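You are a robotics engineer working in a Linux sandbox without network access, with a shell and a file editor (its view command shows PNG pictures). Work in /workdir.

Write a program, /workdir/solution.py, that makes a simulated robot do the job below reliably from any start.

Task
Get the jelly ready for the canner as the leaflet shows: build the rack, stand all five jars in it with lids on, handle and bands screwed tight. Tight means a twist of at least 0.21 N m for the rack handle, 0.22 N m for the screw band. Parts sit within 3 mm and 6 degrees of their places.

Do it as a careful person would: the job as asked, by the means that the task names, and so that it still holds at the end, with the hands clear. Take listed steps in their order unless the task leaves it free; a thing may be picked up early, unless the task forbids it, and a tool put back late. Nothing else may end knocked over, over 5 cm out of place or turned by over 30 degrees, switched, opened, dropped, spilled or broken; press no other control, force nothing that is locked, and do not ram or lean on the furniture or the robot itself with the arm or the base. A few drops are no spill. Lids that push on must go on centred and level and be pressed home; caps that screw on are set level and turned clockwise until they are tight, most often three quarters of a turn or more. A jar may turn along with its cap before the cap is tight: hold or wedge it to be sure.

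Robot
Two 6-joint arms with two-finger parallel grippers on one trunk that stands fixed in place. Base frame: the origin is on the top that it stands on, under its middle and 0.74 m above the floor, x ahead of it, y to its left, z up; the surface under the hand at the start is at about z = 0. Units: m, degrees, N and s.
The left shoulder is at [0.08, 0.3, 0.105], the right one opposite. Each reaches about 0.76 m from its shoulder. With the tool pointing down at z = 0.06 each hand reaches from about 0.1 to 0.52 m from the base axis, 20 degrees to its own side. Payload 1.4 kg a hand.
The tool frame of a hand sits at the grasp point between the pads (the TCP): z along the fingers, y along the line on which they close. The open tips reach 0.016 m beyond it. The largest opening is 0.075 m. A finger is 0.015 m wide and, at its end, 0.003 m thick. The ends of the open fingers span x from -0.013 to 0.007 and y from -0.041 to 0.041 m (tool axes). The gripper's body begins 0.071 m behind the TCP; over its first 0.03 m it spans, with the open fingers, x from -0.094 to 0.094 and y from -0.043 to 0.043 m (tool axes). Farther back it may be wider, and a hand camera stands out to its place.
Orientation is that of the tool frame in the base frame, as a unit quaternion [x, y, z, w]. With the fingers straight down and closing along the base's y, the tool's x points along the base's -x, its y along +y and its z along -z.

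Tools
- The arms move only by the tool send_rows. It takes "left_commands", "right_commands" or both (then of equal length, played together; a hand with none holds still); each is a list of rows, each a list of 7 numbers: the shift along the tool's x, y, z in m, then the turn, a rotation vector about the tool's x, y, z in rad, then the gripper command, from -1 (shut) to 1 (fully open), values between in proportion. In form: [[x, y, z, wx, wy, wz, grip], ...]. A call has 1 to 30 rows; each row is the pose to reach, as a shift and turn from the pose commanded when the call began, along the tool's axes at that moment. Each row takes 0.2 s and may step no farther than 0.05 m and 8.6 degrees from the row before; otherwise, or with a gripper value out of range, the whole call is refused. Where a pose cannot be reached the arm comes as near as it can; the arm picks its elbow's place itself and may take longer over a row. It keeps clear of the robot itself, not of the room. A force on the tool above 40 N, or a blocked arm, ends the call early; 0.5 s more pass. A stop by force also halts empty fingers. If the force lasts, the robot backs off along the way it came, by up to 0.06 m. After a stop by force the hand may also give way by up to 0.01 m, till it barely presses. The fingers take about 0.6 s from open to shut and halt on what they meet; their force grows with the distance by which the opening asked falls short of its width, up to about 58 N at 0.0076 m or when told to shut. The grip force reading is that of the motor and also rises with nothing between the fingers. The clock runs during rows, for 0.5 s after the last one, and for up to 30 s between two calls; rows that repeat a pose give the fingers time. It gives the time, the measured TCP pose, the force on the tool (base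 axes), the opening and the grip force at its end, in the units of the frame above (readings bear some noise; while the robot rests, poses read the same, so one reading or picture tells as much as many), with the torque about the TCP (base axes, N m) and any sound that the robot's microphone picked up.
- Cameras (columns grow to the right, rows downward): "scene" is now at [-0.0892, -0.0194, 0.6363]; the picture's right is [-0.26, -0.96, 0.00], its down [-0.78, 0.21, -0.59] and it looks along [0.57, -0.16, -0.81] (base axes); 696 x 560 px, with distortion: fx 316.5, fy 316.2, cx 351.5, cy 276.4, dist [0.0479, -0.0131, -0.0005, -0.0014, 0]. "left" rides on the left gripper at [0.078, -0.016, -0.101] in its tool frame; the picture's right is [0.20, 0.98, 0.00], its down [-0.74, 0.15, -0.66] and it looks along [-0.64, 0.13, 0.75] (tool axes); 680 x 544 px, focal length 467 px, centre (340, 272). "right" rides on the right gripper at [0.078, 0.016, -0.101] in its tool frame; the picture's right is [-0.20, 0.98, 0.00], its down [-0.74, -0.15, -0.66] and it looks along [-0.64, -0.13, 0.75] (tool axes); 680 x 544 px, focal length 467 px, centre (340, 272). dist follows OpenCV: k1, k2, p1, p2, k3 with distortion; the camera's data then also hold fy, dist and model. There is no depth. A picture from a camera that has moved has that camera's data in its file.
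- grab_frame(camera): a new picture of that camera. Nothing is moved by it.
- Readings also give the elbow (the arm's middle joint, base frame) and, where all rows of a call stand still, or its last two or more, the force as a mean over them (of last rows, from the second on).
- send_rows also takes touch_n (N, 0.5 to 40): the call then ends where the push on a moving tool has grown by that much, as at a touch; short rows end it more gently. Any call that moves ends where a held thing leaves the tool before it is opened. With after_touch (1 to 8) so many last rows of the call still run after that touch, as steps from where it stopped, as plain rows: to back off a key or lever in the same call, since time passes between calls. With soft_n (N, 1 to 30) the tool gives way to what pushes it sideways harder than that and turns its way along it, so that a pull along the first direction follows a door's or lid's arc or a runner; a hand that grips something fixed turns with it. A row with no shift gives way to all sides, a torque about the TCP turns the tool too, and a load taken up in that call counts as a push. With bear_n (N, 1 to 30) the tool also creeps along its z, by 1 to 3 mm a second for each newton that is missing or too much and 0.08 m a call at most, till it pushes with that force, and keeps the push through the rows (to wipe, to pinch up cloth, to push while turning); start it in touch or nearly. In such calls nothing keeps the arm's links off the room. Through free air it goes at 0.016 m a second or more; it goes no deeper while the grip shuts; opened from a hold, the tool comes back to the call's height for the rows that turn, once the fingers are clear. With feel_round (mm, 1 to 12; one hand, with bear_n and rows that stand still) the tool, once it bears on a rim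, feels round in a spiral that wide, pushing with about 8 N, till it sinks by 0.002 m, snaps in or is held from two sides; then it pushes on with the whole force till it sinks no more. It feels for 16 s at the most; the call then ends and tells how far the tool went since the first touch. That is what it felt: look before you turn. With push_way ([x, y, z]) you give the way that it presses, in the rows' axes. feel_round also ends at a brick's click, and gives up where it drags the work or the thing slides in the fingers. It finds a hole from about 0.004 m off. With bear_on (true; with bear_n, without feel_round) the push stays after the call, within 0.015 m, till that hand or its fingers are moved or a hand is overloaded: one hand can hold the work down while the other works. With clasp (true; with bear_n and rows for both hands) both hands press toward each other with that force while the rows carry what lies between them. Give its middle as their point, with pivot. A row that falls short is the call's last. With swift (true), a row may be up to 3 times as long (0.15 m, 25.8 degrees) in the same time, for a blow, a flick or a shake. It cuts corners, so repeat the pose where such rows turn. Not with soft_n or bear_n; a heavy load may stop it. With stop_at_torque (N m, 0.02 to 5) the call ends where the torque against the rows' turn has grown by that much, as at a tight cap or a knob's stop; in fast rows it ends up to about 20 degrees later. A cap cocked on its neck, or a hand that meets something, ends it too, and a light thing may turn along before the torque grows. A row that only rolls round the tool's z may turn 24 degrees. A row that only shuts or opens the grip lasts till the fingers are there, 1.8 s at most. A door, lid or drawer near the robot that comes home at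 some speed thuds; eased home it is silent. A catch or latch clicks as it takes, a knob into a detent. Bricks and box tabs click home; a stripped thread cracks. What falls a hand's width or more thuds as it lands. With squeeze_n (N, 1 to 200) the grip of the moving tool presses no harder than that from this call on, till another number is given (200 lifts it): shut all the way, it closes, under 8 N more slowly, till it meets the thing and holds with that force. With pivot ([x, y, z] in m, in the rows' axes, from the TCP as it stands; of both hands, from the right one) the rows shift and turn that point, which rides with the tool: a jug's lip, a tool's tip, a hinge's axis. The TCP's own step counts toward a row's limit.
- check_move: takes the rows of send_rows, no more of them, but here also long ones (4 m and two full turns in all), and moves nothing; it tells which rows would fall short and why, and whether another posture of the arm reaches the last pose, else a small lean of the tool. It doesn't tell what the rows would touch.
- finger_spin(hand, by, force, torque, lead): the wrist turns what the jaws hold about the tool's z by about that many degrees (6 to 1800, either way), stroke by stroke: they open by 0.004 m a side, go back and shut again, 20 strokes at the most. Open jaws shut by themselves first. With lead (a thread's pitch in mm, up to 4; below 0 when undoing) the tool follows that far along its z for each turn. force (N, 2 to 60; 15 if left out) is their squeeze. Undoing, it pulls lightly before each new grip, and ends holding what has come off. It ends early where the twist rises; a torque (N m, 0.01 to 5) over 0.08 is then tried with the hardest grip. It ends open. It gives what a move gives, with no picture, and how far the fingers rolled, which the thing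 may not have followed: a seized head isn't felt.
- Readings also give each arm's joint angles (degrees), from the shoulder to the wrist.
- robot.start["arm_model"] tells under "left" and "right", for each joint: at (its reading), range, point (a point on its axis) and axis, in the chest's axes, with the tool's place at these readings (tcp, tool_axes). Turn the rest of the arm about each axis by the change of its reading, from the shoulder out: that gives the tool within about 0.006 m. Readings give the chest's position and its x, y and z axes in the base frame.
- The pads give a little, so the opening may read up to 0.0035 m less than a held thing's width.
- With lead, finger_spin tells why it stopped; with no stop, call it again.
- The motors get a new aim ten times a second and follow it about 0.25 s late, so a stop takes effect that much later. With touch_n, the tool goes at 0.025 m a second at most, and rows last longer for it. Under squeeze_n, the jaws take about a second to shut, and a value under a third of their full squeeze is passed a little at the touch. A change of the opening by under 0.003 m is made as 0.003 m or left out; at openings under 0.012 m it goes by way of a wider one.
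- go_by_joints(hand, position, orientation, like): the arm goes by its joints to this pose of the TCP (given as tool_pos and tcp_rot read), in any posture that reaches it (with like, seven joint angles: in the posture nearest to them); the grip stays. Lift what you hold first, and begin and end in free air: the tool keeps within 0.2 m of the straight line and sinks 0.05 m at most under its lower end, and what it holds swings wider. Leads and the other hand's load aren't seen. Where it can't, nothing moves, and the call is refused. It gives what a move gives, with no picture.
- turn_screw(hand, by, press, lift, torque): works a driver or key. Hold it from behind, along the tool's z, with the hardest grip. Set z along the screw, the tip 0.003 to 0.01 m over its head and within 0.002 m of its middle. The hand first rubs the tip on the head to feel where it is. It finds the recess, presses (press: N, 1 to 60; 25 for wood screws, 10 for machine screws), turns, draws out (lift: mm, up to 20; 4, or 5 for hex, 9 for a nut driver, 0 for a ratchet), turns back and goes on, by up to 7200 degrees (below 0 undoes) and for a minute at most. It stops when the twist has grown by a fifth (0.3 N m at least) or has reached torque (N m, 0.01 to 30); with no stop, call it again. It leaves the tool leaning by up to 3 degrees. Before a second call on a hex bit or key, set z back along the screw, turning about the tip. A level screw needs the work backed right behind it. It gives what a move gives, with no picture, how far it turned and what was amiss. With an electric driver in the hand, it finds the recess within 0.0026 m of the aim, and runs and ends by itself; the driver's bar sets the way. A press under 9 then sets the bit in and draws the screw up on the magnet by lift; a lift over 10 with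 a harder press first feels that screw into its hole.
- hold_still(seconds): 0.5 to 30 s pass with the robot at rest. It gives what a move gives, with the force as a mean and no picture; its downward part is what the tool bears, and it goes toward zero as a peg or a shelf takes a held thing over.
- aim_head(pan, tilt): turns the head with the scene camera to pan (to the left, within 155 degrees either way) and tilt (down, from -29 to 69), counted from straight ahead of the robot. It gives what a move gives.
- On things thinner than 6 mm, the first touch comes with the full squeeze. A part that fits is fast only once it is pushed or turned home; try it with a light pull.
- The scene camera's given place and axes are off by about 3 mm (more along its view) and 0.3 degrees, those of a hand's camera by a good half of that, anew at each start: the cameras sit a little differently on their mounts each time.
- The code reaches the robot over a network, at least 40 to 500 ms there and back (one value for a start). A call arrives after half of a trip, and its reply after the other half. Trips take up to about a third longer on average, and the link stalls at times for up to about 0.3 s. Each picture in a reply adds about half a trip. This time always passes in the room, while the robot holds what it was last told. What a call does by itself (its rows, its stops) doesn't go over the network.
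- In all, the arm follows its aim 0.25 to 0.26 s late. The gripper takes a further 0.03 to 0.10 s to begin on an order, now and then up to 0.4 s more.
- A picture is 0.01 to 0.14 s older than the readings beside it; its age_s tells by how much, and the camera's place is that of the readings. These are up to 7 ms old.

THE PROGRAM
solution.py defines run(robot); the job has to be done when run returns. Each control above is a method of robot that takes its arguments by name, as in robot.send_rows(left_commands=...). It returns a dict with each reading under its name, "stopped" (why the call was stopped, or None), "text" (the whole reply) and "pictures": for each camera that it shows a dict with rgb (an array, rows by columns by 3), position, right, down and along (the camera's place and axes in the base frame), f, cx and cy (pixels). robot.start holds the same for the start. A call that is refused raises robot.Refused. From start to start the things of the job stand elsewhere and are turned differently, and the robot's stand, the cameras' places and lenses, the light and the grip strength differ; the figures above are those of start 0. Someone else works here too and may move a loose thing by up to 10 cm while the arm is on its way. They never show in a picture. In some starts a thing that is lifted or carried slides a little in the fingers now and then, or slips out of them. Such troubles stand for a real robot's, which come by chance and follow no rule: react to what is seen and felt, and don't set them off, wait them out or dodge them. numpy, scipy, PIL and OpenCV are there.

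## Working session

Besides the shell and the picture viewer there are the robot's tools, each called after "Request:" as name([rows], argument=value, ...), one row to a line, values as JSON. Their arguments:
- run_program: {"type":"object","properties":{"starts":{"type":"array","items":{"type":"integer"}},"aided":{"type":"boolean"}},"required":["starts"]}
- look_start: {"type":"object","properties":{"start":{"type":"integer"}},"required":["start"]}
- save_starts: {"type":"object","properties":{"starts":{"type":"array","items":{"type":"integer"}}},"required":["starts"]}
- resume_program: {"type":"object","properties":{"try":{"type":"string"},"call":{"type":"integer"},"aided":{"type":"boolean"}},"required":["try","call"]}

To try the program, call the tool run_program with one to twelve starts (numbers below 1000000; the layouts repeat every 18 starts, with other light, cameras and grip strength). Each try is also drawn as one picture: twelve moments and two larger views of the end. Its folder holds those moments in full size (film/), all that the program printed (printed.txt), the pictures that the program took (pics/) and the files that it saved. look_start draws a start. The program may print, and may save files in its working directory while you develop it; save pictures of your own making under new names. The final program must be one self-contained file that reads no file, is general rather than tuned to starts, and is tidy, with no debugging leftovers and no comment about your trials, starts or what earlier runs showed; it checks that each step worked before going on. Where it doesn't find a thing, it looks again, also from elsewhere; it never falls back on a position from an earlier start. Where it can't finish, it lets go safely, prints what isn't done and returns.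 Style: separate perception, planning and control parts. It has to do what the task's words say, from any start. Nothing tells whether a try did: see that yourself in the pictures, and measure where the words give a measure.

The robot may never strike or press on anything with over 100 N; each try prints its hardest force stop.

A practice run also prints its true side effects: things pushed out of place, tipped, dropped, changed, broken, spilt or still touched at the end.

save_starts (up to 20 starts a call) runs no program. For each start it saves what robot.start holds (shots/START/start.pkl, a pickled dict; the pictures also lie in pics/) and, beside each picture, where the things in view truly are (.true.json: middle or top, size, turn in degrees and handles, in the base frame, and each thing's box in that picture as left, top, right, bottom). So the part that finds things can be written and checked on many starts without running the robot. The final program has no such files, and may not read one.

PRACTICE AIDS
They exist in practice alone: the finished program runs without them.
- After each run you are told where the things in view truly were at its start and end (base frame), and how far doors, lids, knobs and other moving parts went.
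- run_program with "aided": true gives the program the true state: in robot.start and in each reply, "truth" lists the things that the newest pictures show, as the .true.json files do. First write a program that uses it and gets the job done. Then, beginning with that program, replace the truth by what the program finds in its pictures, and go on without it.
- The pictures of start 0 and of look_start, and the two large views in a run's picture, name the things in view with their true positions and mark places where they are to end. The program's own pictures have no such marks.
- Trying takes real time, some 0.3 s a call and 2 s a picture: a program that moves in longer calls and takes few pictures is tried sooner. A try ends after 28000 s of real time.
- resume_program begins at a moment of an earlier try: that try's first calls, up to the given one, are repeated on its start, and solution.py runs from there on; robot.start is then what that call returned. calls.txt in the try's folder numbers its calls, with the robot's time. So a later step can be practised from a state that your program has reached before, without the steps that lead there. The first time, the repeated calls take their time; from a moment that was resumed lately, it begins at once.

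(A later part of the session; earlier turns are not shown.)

```bash
cd /workdir; wc -l dev/src/*; cat dev/build.sh; cat dev/src/27_fallen.py
```

```text
    29 dev/src/00_head.py
   159 dev/src/10_kin.py
   215 dev/src/20_view.py
   264 dev/src/21_fit.py
    40 dev/src/22_hand.py
   171 dev/src/23_parts.py
    93 dev/src/24_survey.py
   282 dev/src/25_world.py
   232 dev/src/26_close.py
   162 dev/src/27_fallen.py
   223 dev/src/30_room.py
   335 dev/src/31_plan.py
   266 dev/src/40_arm.py
   389 dev/src/41_hand.py
   428 dev/src/50_job.py
  3288 total
#!/bin/bash
# build.sh [final | extra.py]
cd /workdir/dev
if [ "$1" = final ]; then cat src/*.py | grep -v '#dev$' > ../solution.py; else cat src/*.py watch.py $1 > ../solution.py; fi
python3 -m py_compile ../solution.py && python3 -m pyflakes ../solution.py 2>/dev/null | head -20
# ---------------------------------------------------------------------------
# Perception: a part that may lie anyhow, from several sides
# ---------------------------------------------------------------------------

def colour_spots(views, paint, middle):
    """The points near a middle round which the views agree best in showing a paint's colours."""
    cell, across = 0.004, np.arange(-0.15, 0.15, 0.004)
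    grid = np.stack(np.meshgrid(across + middle[0], across + middle[1], np.arange(0.002, 0.125, cell)), -1)
    votes = 0
    for view in views:
        pixels = view.project(grid.reshape(len(grid), -1, 3))
        votes += view.shows(pixels) * (sample(sum(map(view.shares.get, paint.patches)), pixels) - 0.55)
    density = gaussian_filter(np.maximum(votes.reshape(grid.shape[:3]) - 0.45, 0), 0.012 / cell, mode='constant')
    peaks = (density == maximum_filter(density, 11)) & (density > max(0.01, 0.25 * density.max()))
    return grid[peaks][np.argsort(-density[peaks])[:3]]


def by_colour(views, paint, spot):
    """Where, near a spot, the middle of a paint has to be for it to cover most of its colours in the views."""
    turns, middles = Rotation.random(600, CHANCE), spot + CHANCE.normal(0, 0.012, (600, 3))
    for scatter in np.geomspace(1, 0.08, 10):
        matrices = turns.as_matrix()
        filled, matched = sum(paint.cover(view, matrices, middles - matrices @ paint.middle) for view in views)
        ranks = np.argsort(0.45 * filled - matched)[np.arange(600) % int(15 + 90 * scatter)]
        turns = Rotation.from_rotvec(CHANCE.normal(0, 0.45 * scatter, (600, 3))) * turns[ranks]
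        middles = middles[ranks] + CHANCE.normal(0, 0.008 * scatter, (600, 3))
    return middles.mean(0) if np.linalg.norm(middles.mean(0) - spot) < 0.04 else spot


def rim_spots(views, middle):
    """The points near a middle round which the views agree best in showing the rim of a grey lid."""
    across, heights = np.arange(-0.17, 0.17, 0.001), np.arange(0.003, 0.08, 0.004)
    grid = np.stack(np.meshgrid(across + middle[0], across + middle[1], heights), -1).transpose(2, 0, 1, 3)
    offsets = np.add.outer(1j * np.arange(-26, 27), np.arange(-26, 27))
    rim = np.exp(-((np.abs(offsets) - 22) / 1.5) ** 2 - 2j * np.angle(offsets))
    votes, grey = np.zeros(grid.shape[:3], complex), np.zeros(grid.shape[:3])
    for view, (level, plan) in itertools.product(views, enumerate(grid)):
        pixels = view.project(plan)
        down, right = np.gradient(np.log(sample(view.rgb, pixels) + np.float32(30)), axis=(0, 1))
        slopes, shown = np.sum((right + 1j * down) ** 2, -1), view.shows(pixels)
        votes[level] += shown * slopes / (np.abs(slopes) + (EDGE_LEVEL / 2) ** 2)
        grey[level] += shown * (sample(view.shares['steel'], pixels) - 0.5)
    score = fftconvolve(votes, rim[None], 'same').real * (gaussian_filter(grey, (0, 8, 8)) > 0.1)
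    peaks = (score == maximum_filter(score, (11, 21, 21))) & (score > max(60, 0.4 * score.max()))
    note('rims', scores=np.sort(score[peaks])[::-1][:5] if peaks.any() else np.zeros(1))  #dev
    return grid[peaks][np.argsort(-score[peaks])[:5]]


def edge_votes(views, shape, frames, shifts):
    """For each pose and each shift of it, how much of a shape's outline lies on or near edges in the views."""
    votes = np.zeros((len(frames), *shifts.shape[:-1]))
    for view in map(View.copy, views):
        view.slopes = cv2.GaussianBlur(view.slopes, (0, 0), 1.5)
        for vote, frame in zip(votes, frames):
            points, tangents = shape.outline(apply(inverse(frame), view.eye))
            thin = slice(None, None, len(points) // 60 + 1)
            points, tangents = apply(frame, points[thin]), tangents[thin] @ frame[:3, :3].T
            pixels = view.project(shifts.reshape(-1, 1, 3) + points)
            strengths = edge_strength(view, pixels, pixel_normals(view, points, tangents)) * view.shows(pixels)
            vote += strengths.mean(1).reshape(vote.shape)
    return votes


def resting_near(views, kind, middle):
    """The poses near a middle in which a part, at rest on something flat, lies on most edges."""
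    across, frames = np.arange(-0.12, 0.12, 0.002), [shifted(rest, middle) for rest in kind.rests]
    shifts = np.stack(np.meshgrid(across, across, (0, PLATE_TOP + 0.001)), -1)
    votes = edge_votes(views, kind.shape, frames, shifts)
    peaks = np.argwhere(votes == maximum_filter(votes, (len(frames) * 2, 7, 7, 3)))
    return [shifted(frames[k], shifts[i, j, level]) for k, i, j, level in peaks[np.argsort(-votes[tuple(peaks.T)])[:4]]]


def best_shifted(views, kind, frames):
    """The best of these poses, each moved by up to 16 mm to where it lies on most edges."""
    shifts = np.mgrid[-5:6, -5:6, -5:6].reshape(3, -1).T * 0.003
    shifts = shifts[np.linalg.norm(shifts, axis=1) < 0.016]
    votes = edge_votes(views, kind.shape, frames, shifts)
    return [shifted(frames[k], shifts[votes[k].argmax()]) for k in np.argsort(-votes.max(1))[:30]]


def all_attitudes(kind, spot):
    """Poses of a part in which its paint's middle is at a spot, and in which it doesn't reach far into the table."""
    arm = np.linalg.norm(hull_points(kind, pose(place=-kind.paint.middle)), axis=1).max()
    heights = np.linspace(1, -1, int(12 * (arm / 0.009) ** 2))
    turns = [rot(UP * 2.4 * k) @ rot((0, np.arccos(height), 0)) for k, height in enumerate(heights)]
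    frames = [pose(turn, spot - turn @ kind.paint.middle) for turn in turns]
    return [frame for frame in frames if hull_points(kind, frame)[:, 2].min() > -0.012]


def hunches(views, world, kind, middle):
    """Sets of poses that a part near a middle may have. A jar has most likely fallen into an open place."""
    for place in world.open_places(kind) if kind in (JAR, SEALED_JAR) and world.in_rack(middle) else ():
        if kind.paint.share(views, seat := world.rack @ world.seat(kind, place)) > 0.18:
            yield [seat]
    if kind in (SPACER, DIVIDER):
        yield from ([frame] for frame in resting_near(views, kind, middle))
    else:
        spots = (rim_spots(views, middle) if kind is LID
                 else (by_colour(views, kind.paint, spot) for spot in colour_spots(views, kind.paint, middle)))
        yield from filter(None, (all_attitudes(kind, spot) for spot in spots))


def credit(views, kind, frame, blur=1.5):
    """How well the views bear out a pose by edges and colours. One that reaches into the table counts for less."""
    sunk = max(-0.004 - hull_points(kind, frame)[:, 2].min(), 0)
    return support(views, kind.shape, frame, blur) + 0.3 * kind.paint.share(views, frame) - 10 * sunk


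def by_edges(views, kind, frames):
    """The pose, near one of these, that the views bear out best."""
    for keep, reaches in ((20, (9, 6)), (8, (6, 5, 4)), (3, (5, 4, 3)), (1, (4, 3, 3))):
        frames = [settle_outline(views, kind.shape, frame, frame, TUMBLED, reaches) for frame in frames]
        frames = sorted(frames, key=lambda frame: -credit(views, kind, frame, reaches[-1] / 2))[:keep]
        middle = pose(place=kind.shape.middle)
        frames += [frame @ middle @ nudge(CHANCE.normal(0, 0.6 * TUMBLED)) @ inverse(middle)
                   for frame in frames for _ in range(50 // keep)]
    return frames[0]


def either_way(views, kind, frame):
    """This pose or one the other way round, whichever the views bear out better."""
    others = [by_edges(views, kind, look_alikes(kind, frame))] if kind.falls else []
    return max([frame] + others, key=lambda frame: credit(views, kind, frame))


def overlaps(part, other):
    """Whether two parts would have to be inside each other."""
    inner = apply(part.frame, np.linspace(0.2, 0.8, 7)[:, None] * part.kind.hull[-1][2] * UP)
    inner = apply(inverse(other.frame), inner)
    return any(np.any((np.hypot(*inner.T[:2]) < radius) & (inner[:, 2] > low) & (inner[:, 2] < high))
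               for radius, low, high in other.kind.hull)


def find_fallen(views, world, kind, middle):
    """A part that lies near a middle in any attitude and is none of the known ones, or None."""
    known = [part for part in world.loose + world.racked()
             if not part.doubtful and (kind in GREY or part.kind not in (SPACER, DIVIDER))]
    alike = [part for part in known if kind in GREY or part.kind.paint.hues & kind.paint.hues]
    masked = [view.copy() for view in views]
    for view, other in itertools.product(masked, alike):
        hide_part(view, other, 0.002)
    for view in masked if kind in GREY else ():
        world.hide_leaflet(view)
    for frames in hunches(masked, world, kind, middle):
        spot, clear = apply(frames[0], kind.paint.middle), [view.copy() for view in views]
        if any(distance(spot, base) < 0.075 and spot[2] > 0.02 for base in BASES.values()):
            continue
        for view in clear:
            hide_nearer(view, known, spot)
        upright = pose(place=spot - kind.paint.middle)
        clear = sorted(clear, key=lambda view: len(trace(view, kind.shape, upright)[0]))[-5:]
        if kind in (JAR, SEALED_JAR, BAND) and len(frames) > 1:
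            frames = best_shifted(clear, kind, frames) + frames * bool(int(os.environ.get('BOTH', 0)))
        part = Part(kind, either_way(clear, kind, by_edges(clear, kind, frames)), sure=True)
        fit, share = support(clear, kind.shape, part.frame, 2), kind.paint.share(clear, part.frame)
        note('fallen', kind.name, spot=1e3 * spot, at=part.frame, fit=fit, share=share, over=any(overlaps(part, other) for other in alike), truth=(kind, part.frame))  #dev
        convincing = fit > 0.45 and fit * share > (0.52 if kind in GREY else 0.18)
        if convincing and not any(overlaps(part, other) for other in alike if other.kind is not DIVIDER):
            return part
    return None
```

```bash
cd /workdir; cat dev/src/50_job.py
```

```text
# ---------------------------------------------------------------------------
# The job
# ---------------------------------------------------------------------------

ATTEMPTS, MOST_SETBACKS = 6, 40    # for one step in a row, and in all
FREE_RUN, MOST_RUN = np.radians([1100, 2400])    # turning of the handle: till it may get tight, and at most
MOST_WRINGS = 12    # strokes on a band while the other hand holds the jar
RUN_DOWN = np.radians(450)    # what a band takes from the top of its thread to the lid


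class Job:
    def __init__(self, robot):
        self.link, self.world = Link(robot), World()
        self.hands = {side: Hand(self.link, side, self.world) for side in SIDES}
        self.head_home = self.head = tuple(robot.start['head pan, tilt'])
        self.setbacks = 0
        self.shunned = Counter()    # extra costs of the grasps that have failed

    @property
    def planner(self):
        return Planner(self.world, {side: hand.model for side, hand in self.hands.items()}, self.shunned)

    def use(self, side):
        """One hand, with the other out of its way."""
        self.hands[opposite(side)].park()
        return self.hands[side]

    def park_both(self):
        for hand in self.hands.values():
            hand.park()

    # Looking about

    def head_view(self, pan=0, tilt=0):
        aim = self.head_home[0] + pan, min(self.head_home[1] + tilt, 68)
        if aim != self.head:
            self.head = aim
            self.link.call('aim_head', pan=aim[0], tilt=aim[1])
        view = View(self.link.picture('scene'))
        hide_robot(view, self.hands.values())
        return view

    def head_views(self):
        yield from (self.head_view(*aim) for aim in ((0, 0), (30, 8), (-30, 8), (0, -15)))

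    def hand_views(self, side, tools, room):
        """Views from these poses, or from a little higher where something is in the way."""
        hand = self.hands[side]
        hand.opening = FULL_OPENING
        for tool in tools:
            raised = (backed(tool, 0, rise) for rise in (0, 0.02, 0.04))
            if (free := next((tool for tool in raised if hand.mover.crowding(tool, room)[0] < 2), None)) is not None:
                self.use(side).go(free, room)
                yield hand.look()

    def views_of(self, middle):
        """Views of a spot from several sides, by the hand that is better placed for it."""
        tools = {side: list(plate_lookouts(hand.model, middle)) for side, hand in self.hands.items()}
        side = min(SIDES, key=lambda side: distance(BASES[side], middle) - min(len(tools[side]), 5))
        yield from self.hand_views(side, tools[side], Room(self.world.columns()))

    def rack_views(self):
        return self.views_of(self.world.rack[:3, 3])

    def all_views(self):
        """Views of the table, the likeliest to show something new first."""
        heads = self.head_views()
        for chosen, count in ((slice(1), 1), (slice(1, None), 3)):
            self.park_both()
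            yield from itertools.islice(heads, count)
            for side, hand in self.hands.items():
                yield from self.hand_views(side, list(lookouts(hand.model))[chosen], Room(self.world.columns()))
        yield from self.rack_views()

    def examine(self, kinds):
        """Looks at each doubtful part of these kinds from several sides, to see if it is there and how it lies."""
        world = self.world
        for part in [part for part in world.loose if part.doubtful and part.kind in kinds]:
            middle = part.middle * (1, 1, 0)
            views = list(self.views_of(middle))
            if found := len(views) > 1 and find_fallen(views, world, part.kind, middle):
                world.loose.remove(part)
                world.accept(found)
            else:
                world.lose(part)
            self.park_both()

    def search(self, kinds):
        """Looks about till no part of these kinds is missing."""
        world, views = self.world, self.all_views()
        while any(map(world.missing, kinds)) and (view := next(views, None)):
            world.update(view)
            note('survey', world=world)  #dev
            self.examine(kinds)
        for kind in filter(world.missing, kinds):
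            if kind in world.upset:
                world.suspect(kind, world.rack[:3, 3])
                self.examine([kind])
            if not world.lying_about(kind):
                world.pardon(kind)
        world.unsought -= set(kinds)

    def find_rack(self):
        """Looks afresh where the rack stands and how it is turned. Returns the view that showed it."""
        self.park_both()
        self.world.follow_shifts(self.head_view())
        for view in self.rack_views():
            if locate_rack(view, self.world, wide=True) is not None:
                return view
        raise Setback("the rack doesn't show")

    # Getting ready

    def clear_view(self):
        """Lifts the hands and swings the arms aside."""
        for swing in (0, 1):
            for hand in self.hands.values():
                q = solve_joints(hand.side, parked(hand.side)) * (swing, 1, 1, 1, 1, 1)
                hand.drive(hand.q, q, 5 + 9 * swing)

    def find_table(self):
        for view in self.head_views():
            if self.world.find_furniture(view):
                self.world.update(view)
                note('survey', world=self.world)  #dev
                return
        raise Setback("the rack plate, the mats or the leaflet don't show")

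    def calibrate(self):
        """Finds out, by looking at the plate in several postures, where the hands and their cameras truly are."""
        middle, sightings, guesses = self.world.rack[:3, 3], [], {}
        room = Room([(outline, radius + 0.015, height + 0.025) for outline, radius, height in self.world.columns()])
        for side, hand in self.hands.items():
            views, count = [], len(sightings)
            for view in self.hand_views(side, plate_lookouts(hand.model, middle), room):
                views.append(view)
                if sighting := sight_plate(view, middle):
                    read = solve_joints(side, view.told @ inverse(camera_mount(side)))
                    sightings.append(dict(side=side, read=read, ways=hand.ways.copy(), plate=sighting[0]))
            hand.go(parked(side), room)
            if len(sightings) < count + 4 or (mount := find_mount(side, views)) is None:
                self.find_table()
                raise Setback(f"the {side} hand's camera doesn't show the plate and the fingers well enough")
            guesses[side] = ArmModel(side, mount, hand.model.home)
            hand.wood = np.median([view.wood for view in views], 0)
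        models, plate, errors = calibrate(sightings, guesses, middle)
        note('calibrated', errors=errors * 1e3, moved=(plate[:2, 3] - middle[:2]) * 1e3, truth=('plate', plate))  #dev
        if errors.max() > 0.004:
            self.find_table()
            raise Setback('the sightings of the plate disagree')
        for side, hand in self.hands.items():
            hand.model = models[side]
        self.world.rack = plate @ RACK_ON_PLATE

    # The steps of the leaflet

    def install(self, kind):
        """Gets one more part of a kind into the rack, by way of resting spots if need be."""
        world = self.world
        for _ in range(5):
            if kind not in world.unsought:
                world.update(self.head_view())
            self.examine([kind])
            if kind in world.unsought or not world.lying_about(kind):
                self.search([kind])
            if not world.open_places(kind):
                return
            if (hop := self.planner.next_hop(kind, world.open_places(kind))) is None:
                if kind is LID and any(map(self.rescue, world.lying_about(LID))):
                    continue
                world.doubt(kind)
                raise Setback(f'no {kind.name} is within reach')
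            note('HOP', kind.name, hop=hop)  #dev
            hand, hop.part.frame, place = self.use(hop.side), hop.frame, hop.spot.place
            with self.trying(kind, hop.side, hop.lean):
                hand.take(hop.part, hop.grip, hop.tool)
                under = world.place_under(hop.part) if kind is BAND else None
                if under in world.open_places(BAND) and hand.jar_follows(under):
                    return hand.leave_in(under)
                hand.lift()
                if place is None:
                    hand.set_down(hop.spot)
                else:
                    hand.put_in(place, self.planner.seat_room(kind, place))
                    return self.check_seat(hand.look(), kind, place)
        raise Setback(f'the {kind.name} gets no nearer to its place')

    @contextmanager
    def trying(self, *grasp_key):
        """Makes a grasp less likely to be chosen again if what is done with it fails."""
        try:
            yield
        except Setback:
            self.shunned[grasp_key] += 0.6
            raise

    def check_seat(self, view, kind, place):
        """Makes sure that a part sits well in the rack. One that doesn't counts as loose again."""
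        world = self.world
        stood = world.placed[kind, place]
        if not sits_well(kind, off := measure_seated(view, world, kind, place)):
            note('second look', kind.name, off=off)  #dev
            world.placed[kind, place] = stood
            self.find_rack()
            offs = (measure_seated(view, world, kind, place) for view in self.rack_views())
            off = next((off for off in offs if off is not None), off)
        note('SEATED', kind.name, place=place, off=off, truth=(kind, world.rack @ world.seat(kind, place)), truth2=(JAR if kind in (LID, BAND) else 'plate', world.rack @ world.seat(kind, place)))  #dev
        if not sits_well(kind, off):
            world.unseat(kind, place)
            raise Setback(f"the {kind.name} doesn't sit well")

    @contextmanager
    def turning(self, kind, place):
        """Brings a hand to a part in the rack that is to be turned.

        Gives the hand, the part, the tool's pose in its frame and the angle of a stroke."""
        part = Part(kind, self.world.rack @ self.world.placed[kind, place])
        if (turning := self.planner.turning(kind, place, part.frame)) is None:
            raise Setback(f'no room to turn the {kind.name}')
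        side, lean, tool, angle = turning
        note('TURNING', side, deg=np.degrees(angle), q=np.degrees(solve_joints(side, tool)))  #dev
        hand = self.use(side)
        hand.opening = kind.grips[0].width + TURNING_PLAY
        hold = inverse(part.frame) @ tool
        with self.trying(kind, place, side, lean):
            for back in (0.025, 0.01):
                hand.go(backed(part.frame @ hold, back))
                if not hand.sight(part, place):
                    hand.retreat()
                    self.check_seat(hand.look(), kind, place)
                    raise Setback(f"the {kind.name} doesn't show in its place")
            yield hand, part, hold, angle

    def tighten_handle(self, place):
        """Screws the handle down, feeling for the twist, and bearing on the plate so that it doesn't turn along."""
        with self.turning(HANDLE, place) as (hand, part, hold, angle):
            for _ in range(int(MOST_RUN / angle)):
                self.world.handle_turn += angle
                near_end = self.world.handle_turn > FREE_RUN
                halts = np.linspace(0, angle, int(angle / 0.18) + 2 if near_end else 3)[1:]
                if hand.stroke(part, hold, halts, 14 if near_end else 6):
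                    break
                hand.sight(part, place)
            else:
                raise Setback("the handle doesn't get tight")
        note('HANDLE TIGHT', total=np.degrees(self.world.handle_turn))  #dev
        self.world.tight.add((HANDLE, place))
        hand.retreat(0.025)
        measure_seated(self.find_rack(), self.world, DIVIDER, place)

    def run_down(self, place):
        """Screws a band down as far as it goes before the jar turns along, and makes sure that it has caught."""
        with self.turning(BAND, place) as (hand, part, hold, angle):
            count, high = int(np.ceil(RUN_DOWN / angle)), part.frame[2, 3]
            for _ in range(count):
                hand.stroke(part, hold, [RUN_DOWN / count], 8)
                hand.sight(part, place)
        note('RUN DOWN', high=1e3 * high, now=1e3 * part.frame[2, 3], truth=(BAND, part.frame))  #dev
        if part.frame[2, 3] > min(high - 0.002, BAND.seat):
            hand.seize(part, BAND.grips[0], part.frame @ hold)
            del self.world.placed[BAND, place]
            if not hand.jar_follows(place):
                raise Setback("the band hasn't caught its thread")
        self.world.seal(place, part.frame)
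        if hand.cargo:
            hand.let_go()

    def tighten_band(self, place):
        """Lifts a jar by its band, tightens that while the other hand holds the glass, and stands the jar back."""
        world = self.world
        jar = Part(SEALED_JAR, world.rack @ world.placed[SEALED_JAR, place])
        room = self.planner.seat_room(SEALED_JAR, place)
        for side, lean, tool in self.planner.lifts(place)[:5]:
            if meeting := self.planner.meeting(side, inverse(tool) @ jar.frame, room):
                break
        else:
            raise Setback('the hands find no place to meet')
        note('LIFT', side, lean=lean, q=np.degrees(solve_joints(side, tool)), meet=meeting[0] @ inverse(tool) @ jar.frame)  #dev
        twister, holder = self.use(side), self.hands[opposite(side)]
        with self.trying(SEALED_JAR, side, lean):
            twister.take(jar, SEALED_JAR.grips[0], tool, (0.03,))
            del world.placed[SEALED_JAR, place]
            twister.lift()
            twister.go(meeting[0])
            self.join(holder, twister, GLASS_GRIP, meeting[1])
            jar, hold = Part(SEALED_JAR, twister.carried), inverse(twister.cargo.frame)
            for _ in range(MOST_WRINGS):
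                tight = twister.wring(holder)
                twister.grip_afresh(holder, jar, hold)
                if tight:
                    break
            else:
                raise Setback("the band doesn't get tight")
            world.tight.add((SEALED_JAR, place))
            self.withdraw(holder)
            twister.put_in(place, room)
        self.check_seat(twister.look(), SEALED_JAR, place)

    def join(self, hand, carrier, grip, hold):
        """Grips what the other hand carries, with this pose in its frame. Returns the part in tool axes."""
        carrier.see_cargo()
        part, hand.opening = Part(carrier.cargo.kind, carrier.carried), grip.opening
        hand.go(backed(part.frame @ hold, APPROACH), self.room_beside(carrier))
        part.frame = locate_carried(hand.look(), carrier, part)
        hand.move(backed(part.frame @ hold, APPROACH / 2))
        part.frame = locate_carried(hand.look(), carrier, part)
        return Part(part.kind, hand.close_on(part, grip, part.frame @ hold, grip.squeeze))

    def room_beside(self, hand):
        return Room(self.world.columns(), hand.mover.body(hand.tool, hand.q))

    def withdraw(self, hand):
        """Takes an empty hand away from whatever it is at, and parks it."""
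        if travel(hand.tool, parked(hand.side)) > 0.08:
            if hand.opening < hand.width - 0.003:
                hand.press(0)
                hand.open(min(hand.width + 0.02, FULL_OPENING))
            hand.retreat(APPROACH)
            hand.go(parked(hand.side), self.room_beside(self.hands[opposite(hand.side)]))

    # Setbacks

    def rescue(self, lid):
        """Turns a fallen lid the right way up, or draws it to where it can be gripped. Returns whether it has."""
        if lid.frame[2, 2] < 0 and (pick := self.planner.best_pick(lid)):
            self.turn_over(lid, *pick)
        elif lid.middle[2] < 0.03 and (drag := self.planner.drag(lid)):
            note('DRAG', drag[0], tool=drag[1], shift=1e3 * drag[2], truth=(LID, lid.frame))  #dev
            self.use(drag[0]).drag(lid, *drag[1:])
            self.park_both()
        else:
            return False
        return True

    def turn_over(self, lid, side, grip, tool):
        """Takes a lid up by its underside and passes it to the other hand, which sets it down."""
        giver, taker = self.use(side), self.hands[opposite(side)]
        note('TURN OVER', side, at=lid.frame, truth=(LID, lid.frame))  #dev
        giver.take(lid, grip, tool)
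        giver.lift()
        if (passing := self.planner.passing(side, giver.cargo)) is None:
            raise Setback('the hands find no place to meet')
        giver.go(passing[0])
        taker.cargo, taker.grip = self.join(taker, giver, PASSING_GRIP, passing[1]), PASSING_GRIP
        giver.let_go()
        self.recover()

    def recover(self):
        """Sets down what a hand still holds and gets both arms out of the way."""
        for hand in self.hands.values():
            if hand.cargo and hand.opening:
                hand.shut(hand.grip.squeeze)
            if hand.cargo and not hand.holds(hand.grip):
                self.world.drop(Part(hand.cargo.kind, hand.carried))
                hand.cargo, hand.load = None, 0.0
        for hand in sorted(self.hands.values(), key=lambda hand: hand.cargo is not None):
            if hand.cargo:
                with suppress(Setback):
                    hand.lift()
                if (spot := self.planner.nearest_rest(hand.side, hand.cargo, hand.grip)) is None:
                    raise Setback(f'no room to set the {hand.cargo.kind.name} down')
                hand.set_down(spot)
            self.withdraw(hand)

    def clear_up(self):
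        """Recovers, if need be by putting a cargo down where it is. Returns whether the hands are clear."""
        if any(self.attempt(self.recover) for _ in range(3)):
            return True
        for hand in self.hands.values():
            if hand.cargo:
                self.attempt(hand.abandon)
        return self.persist(self.recover)

    def attempt(self, step, *arguments):
        """Tries a step. Returns whether it has worked."""
        try:
            step(*arguments)
        except Setback as setback:
            self.setbacks += 1
            print(f'Setback: {setback}.')
            note('SETBACK', str(setback), trace=True)  #dev
            return False
        return True

    def persist(self, step):
        return any(self.attempt(step) for _ in range(ATTEMPTS))

    def steps_left(self):
        """The steps that can be taken now, in the leaflet's order."""
        screwing = {HANDLE: self.tighten_handle, BAND: self.run_down, SEALED_JAR: self.tighten_band}
        for kind in (SEALED_JAR, *KINDS):
            yield from ((screwing[kind], place) for place in self.world.not_tight(kind))
            if self.world.open_places(kind):
                yield self.install, kind

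    def take_steps(self):
        """Takes step after step, leaving out those that keep failing. Returns whether the robot can go on."""
        failures = Counter()
        while step := next((step for step in self.steps_left() if failures[step] < ATTEMPTS), None):
            if self.attempt(*step):
                del failures[step]
                continue
            failures[step] += 1
            if self.setbacks > MOST_SETBACKS or not self.clear_up():
                return False
            self.attempt(self.find_rack)
        return True

    def work(self):
        self.clear_view()
        if self.persist(self.find_table) and self.persist(self.calibrate):
            self.attempt(self.search, KINDS)
            if self.take_steps():
                self.take_steps()

    def finish(self):
        """Lets go, clears the hands and says what is left undone."""
        if self.world.rack is not None:
            self.clear_up()
        undone = self.world.undone()
        print('Not done: ' + '; '.join(undone) + '.' if undone else 'The rack is built and all five jars are sealed.')


def run(robot):
    job = Job(robot)
    watch(job)  #dev
    job.attempt(job.work)
    job.finish()
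```

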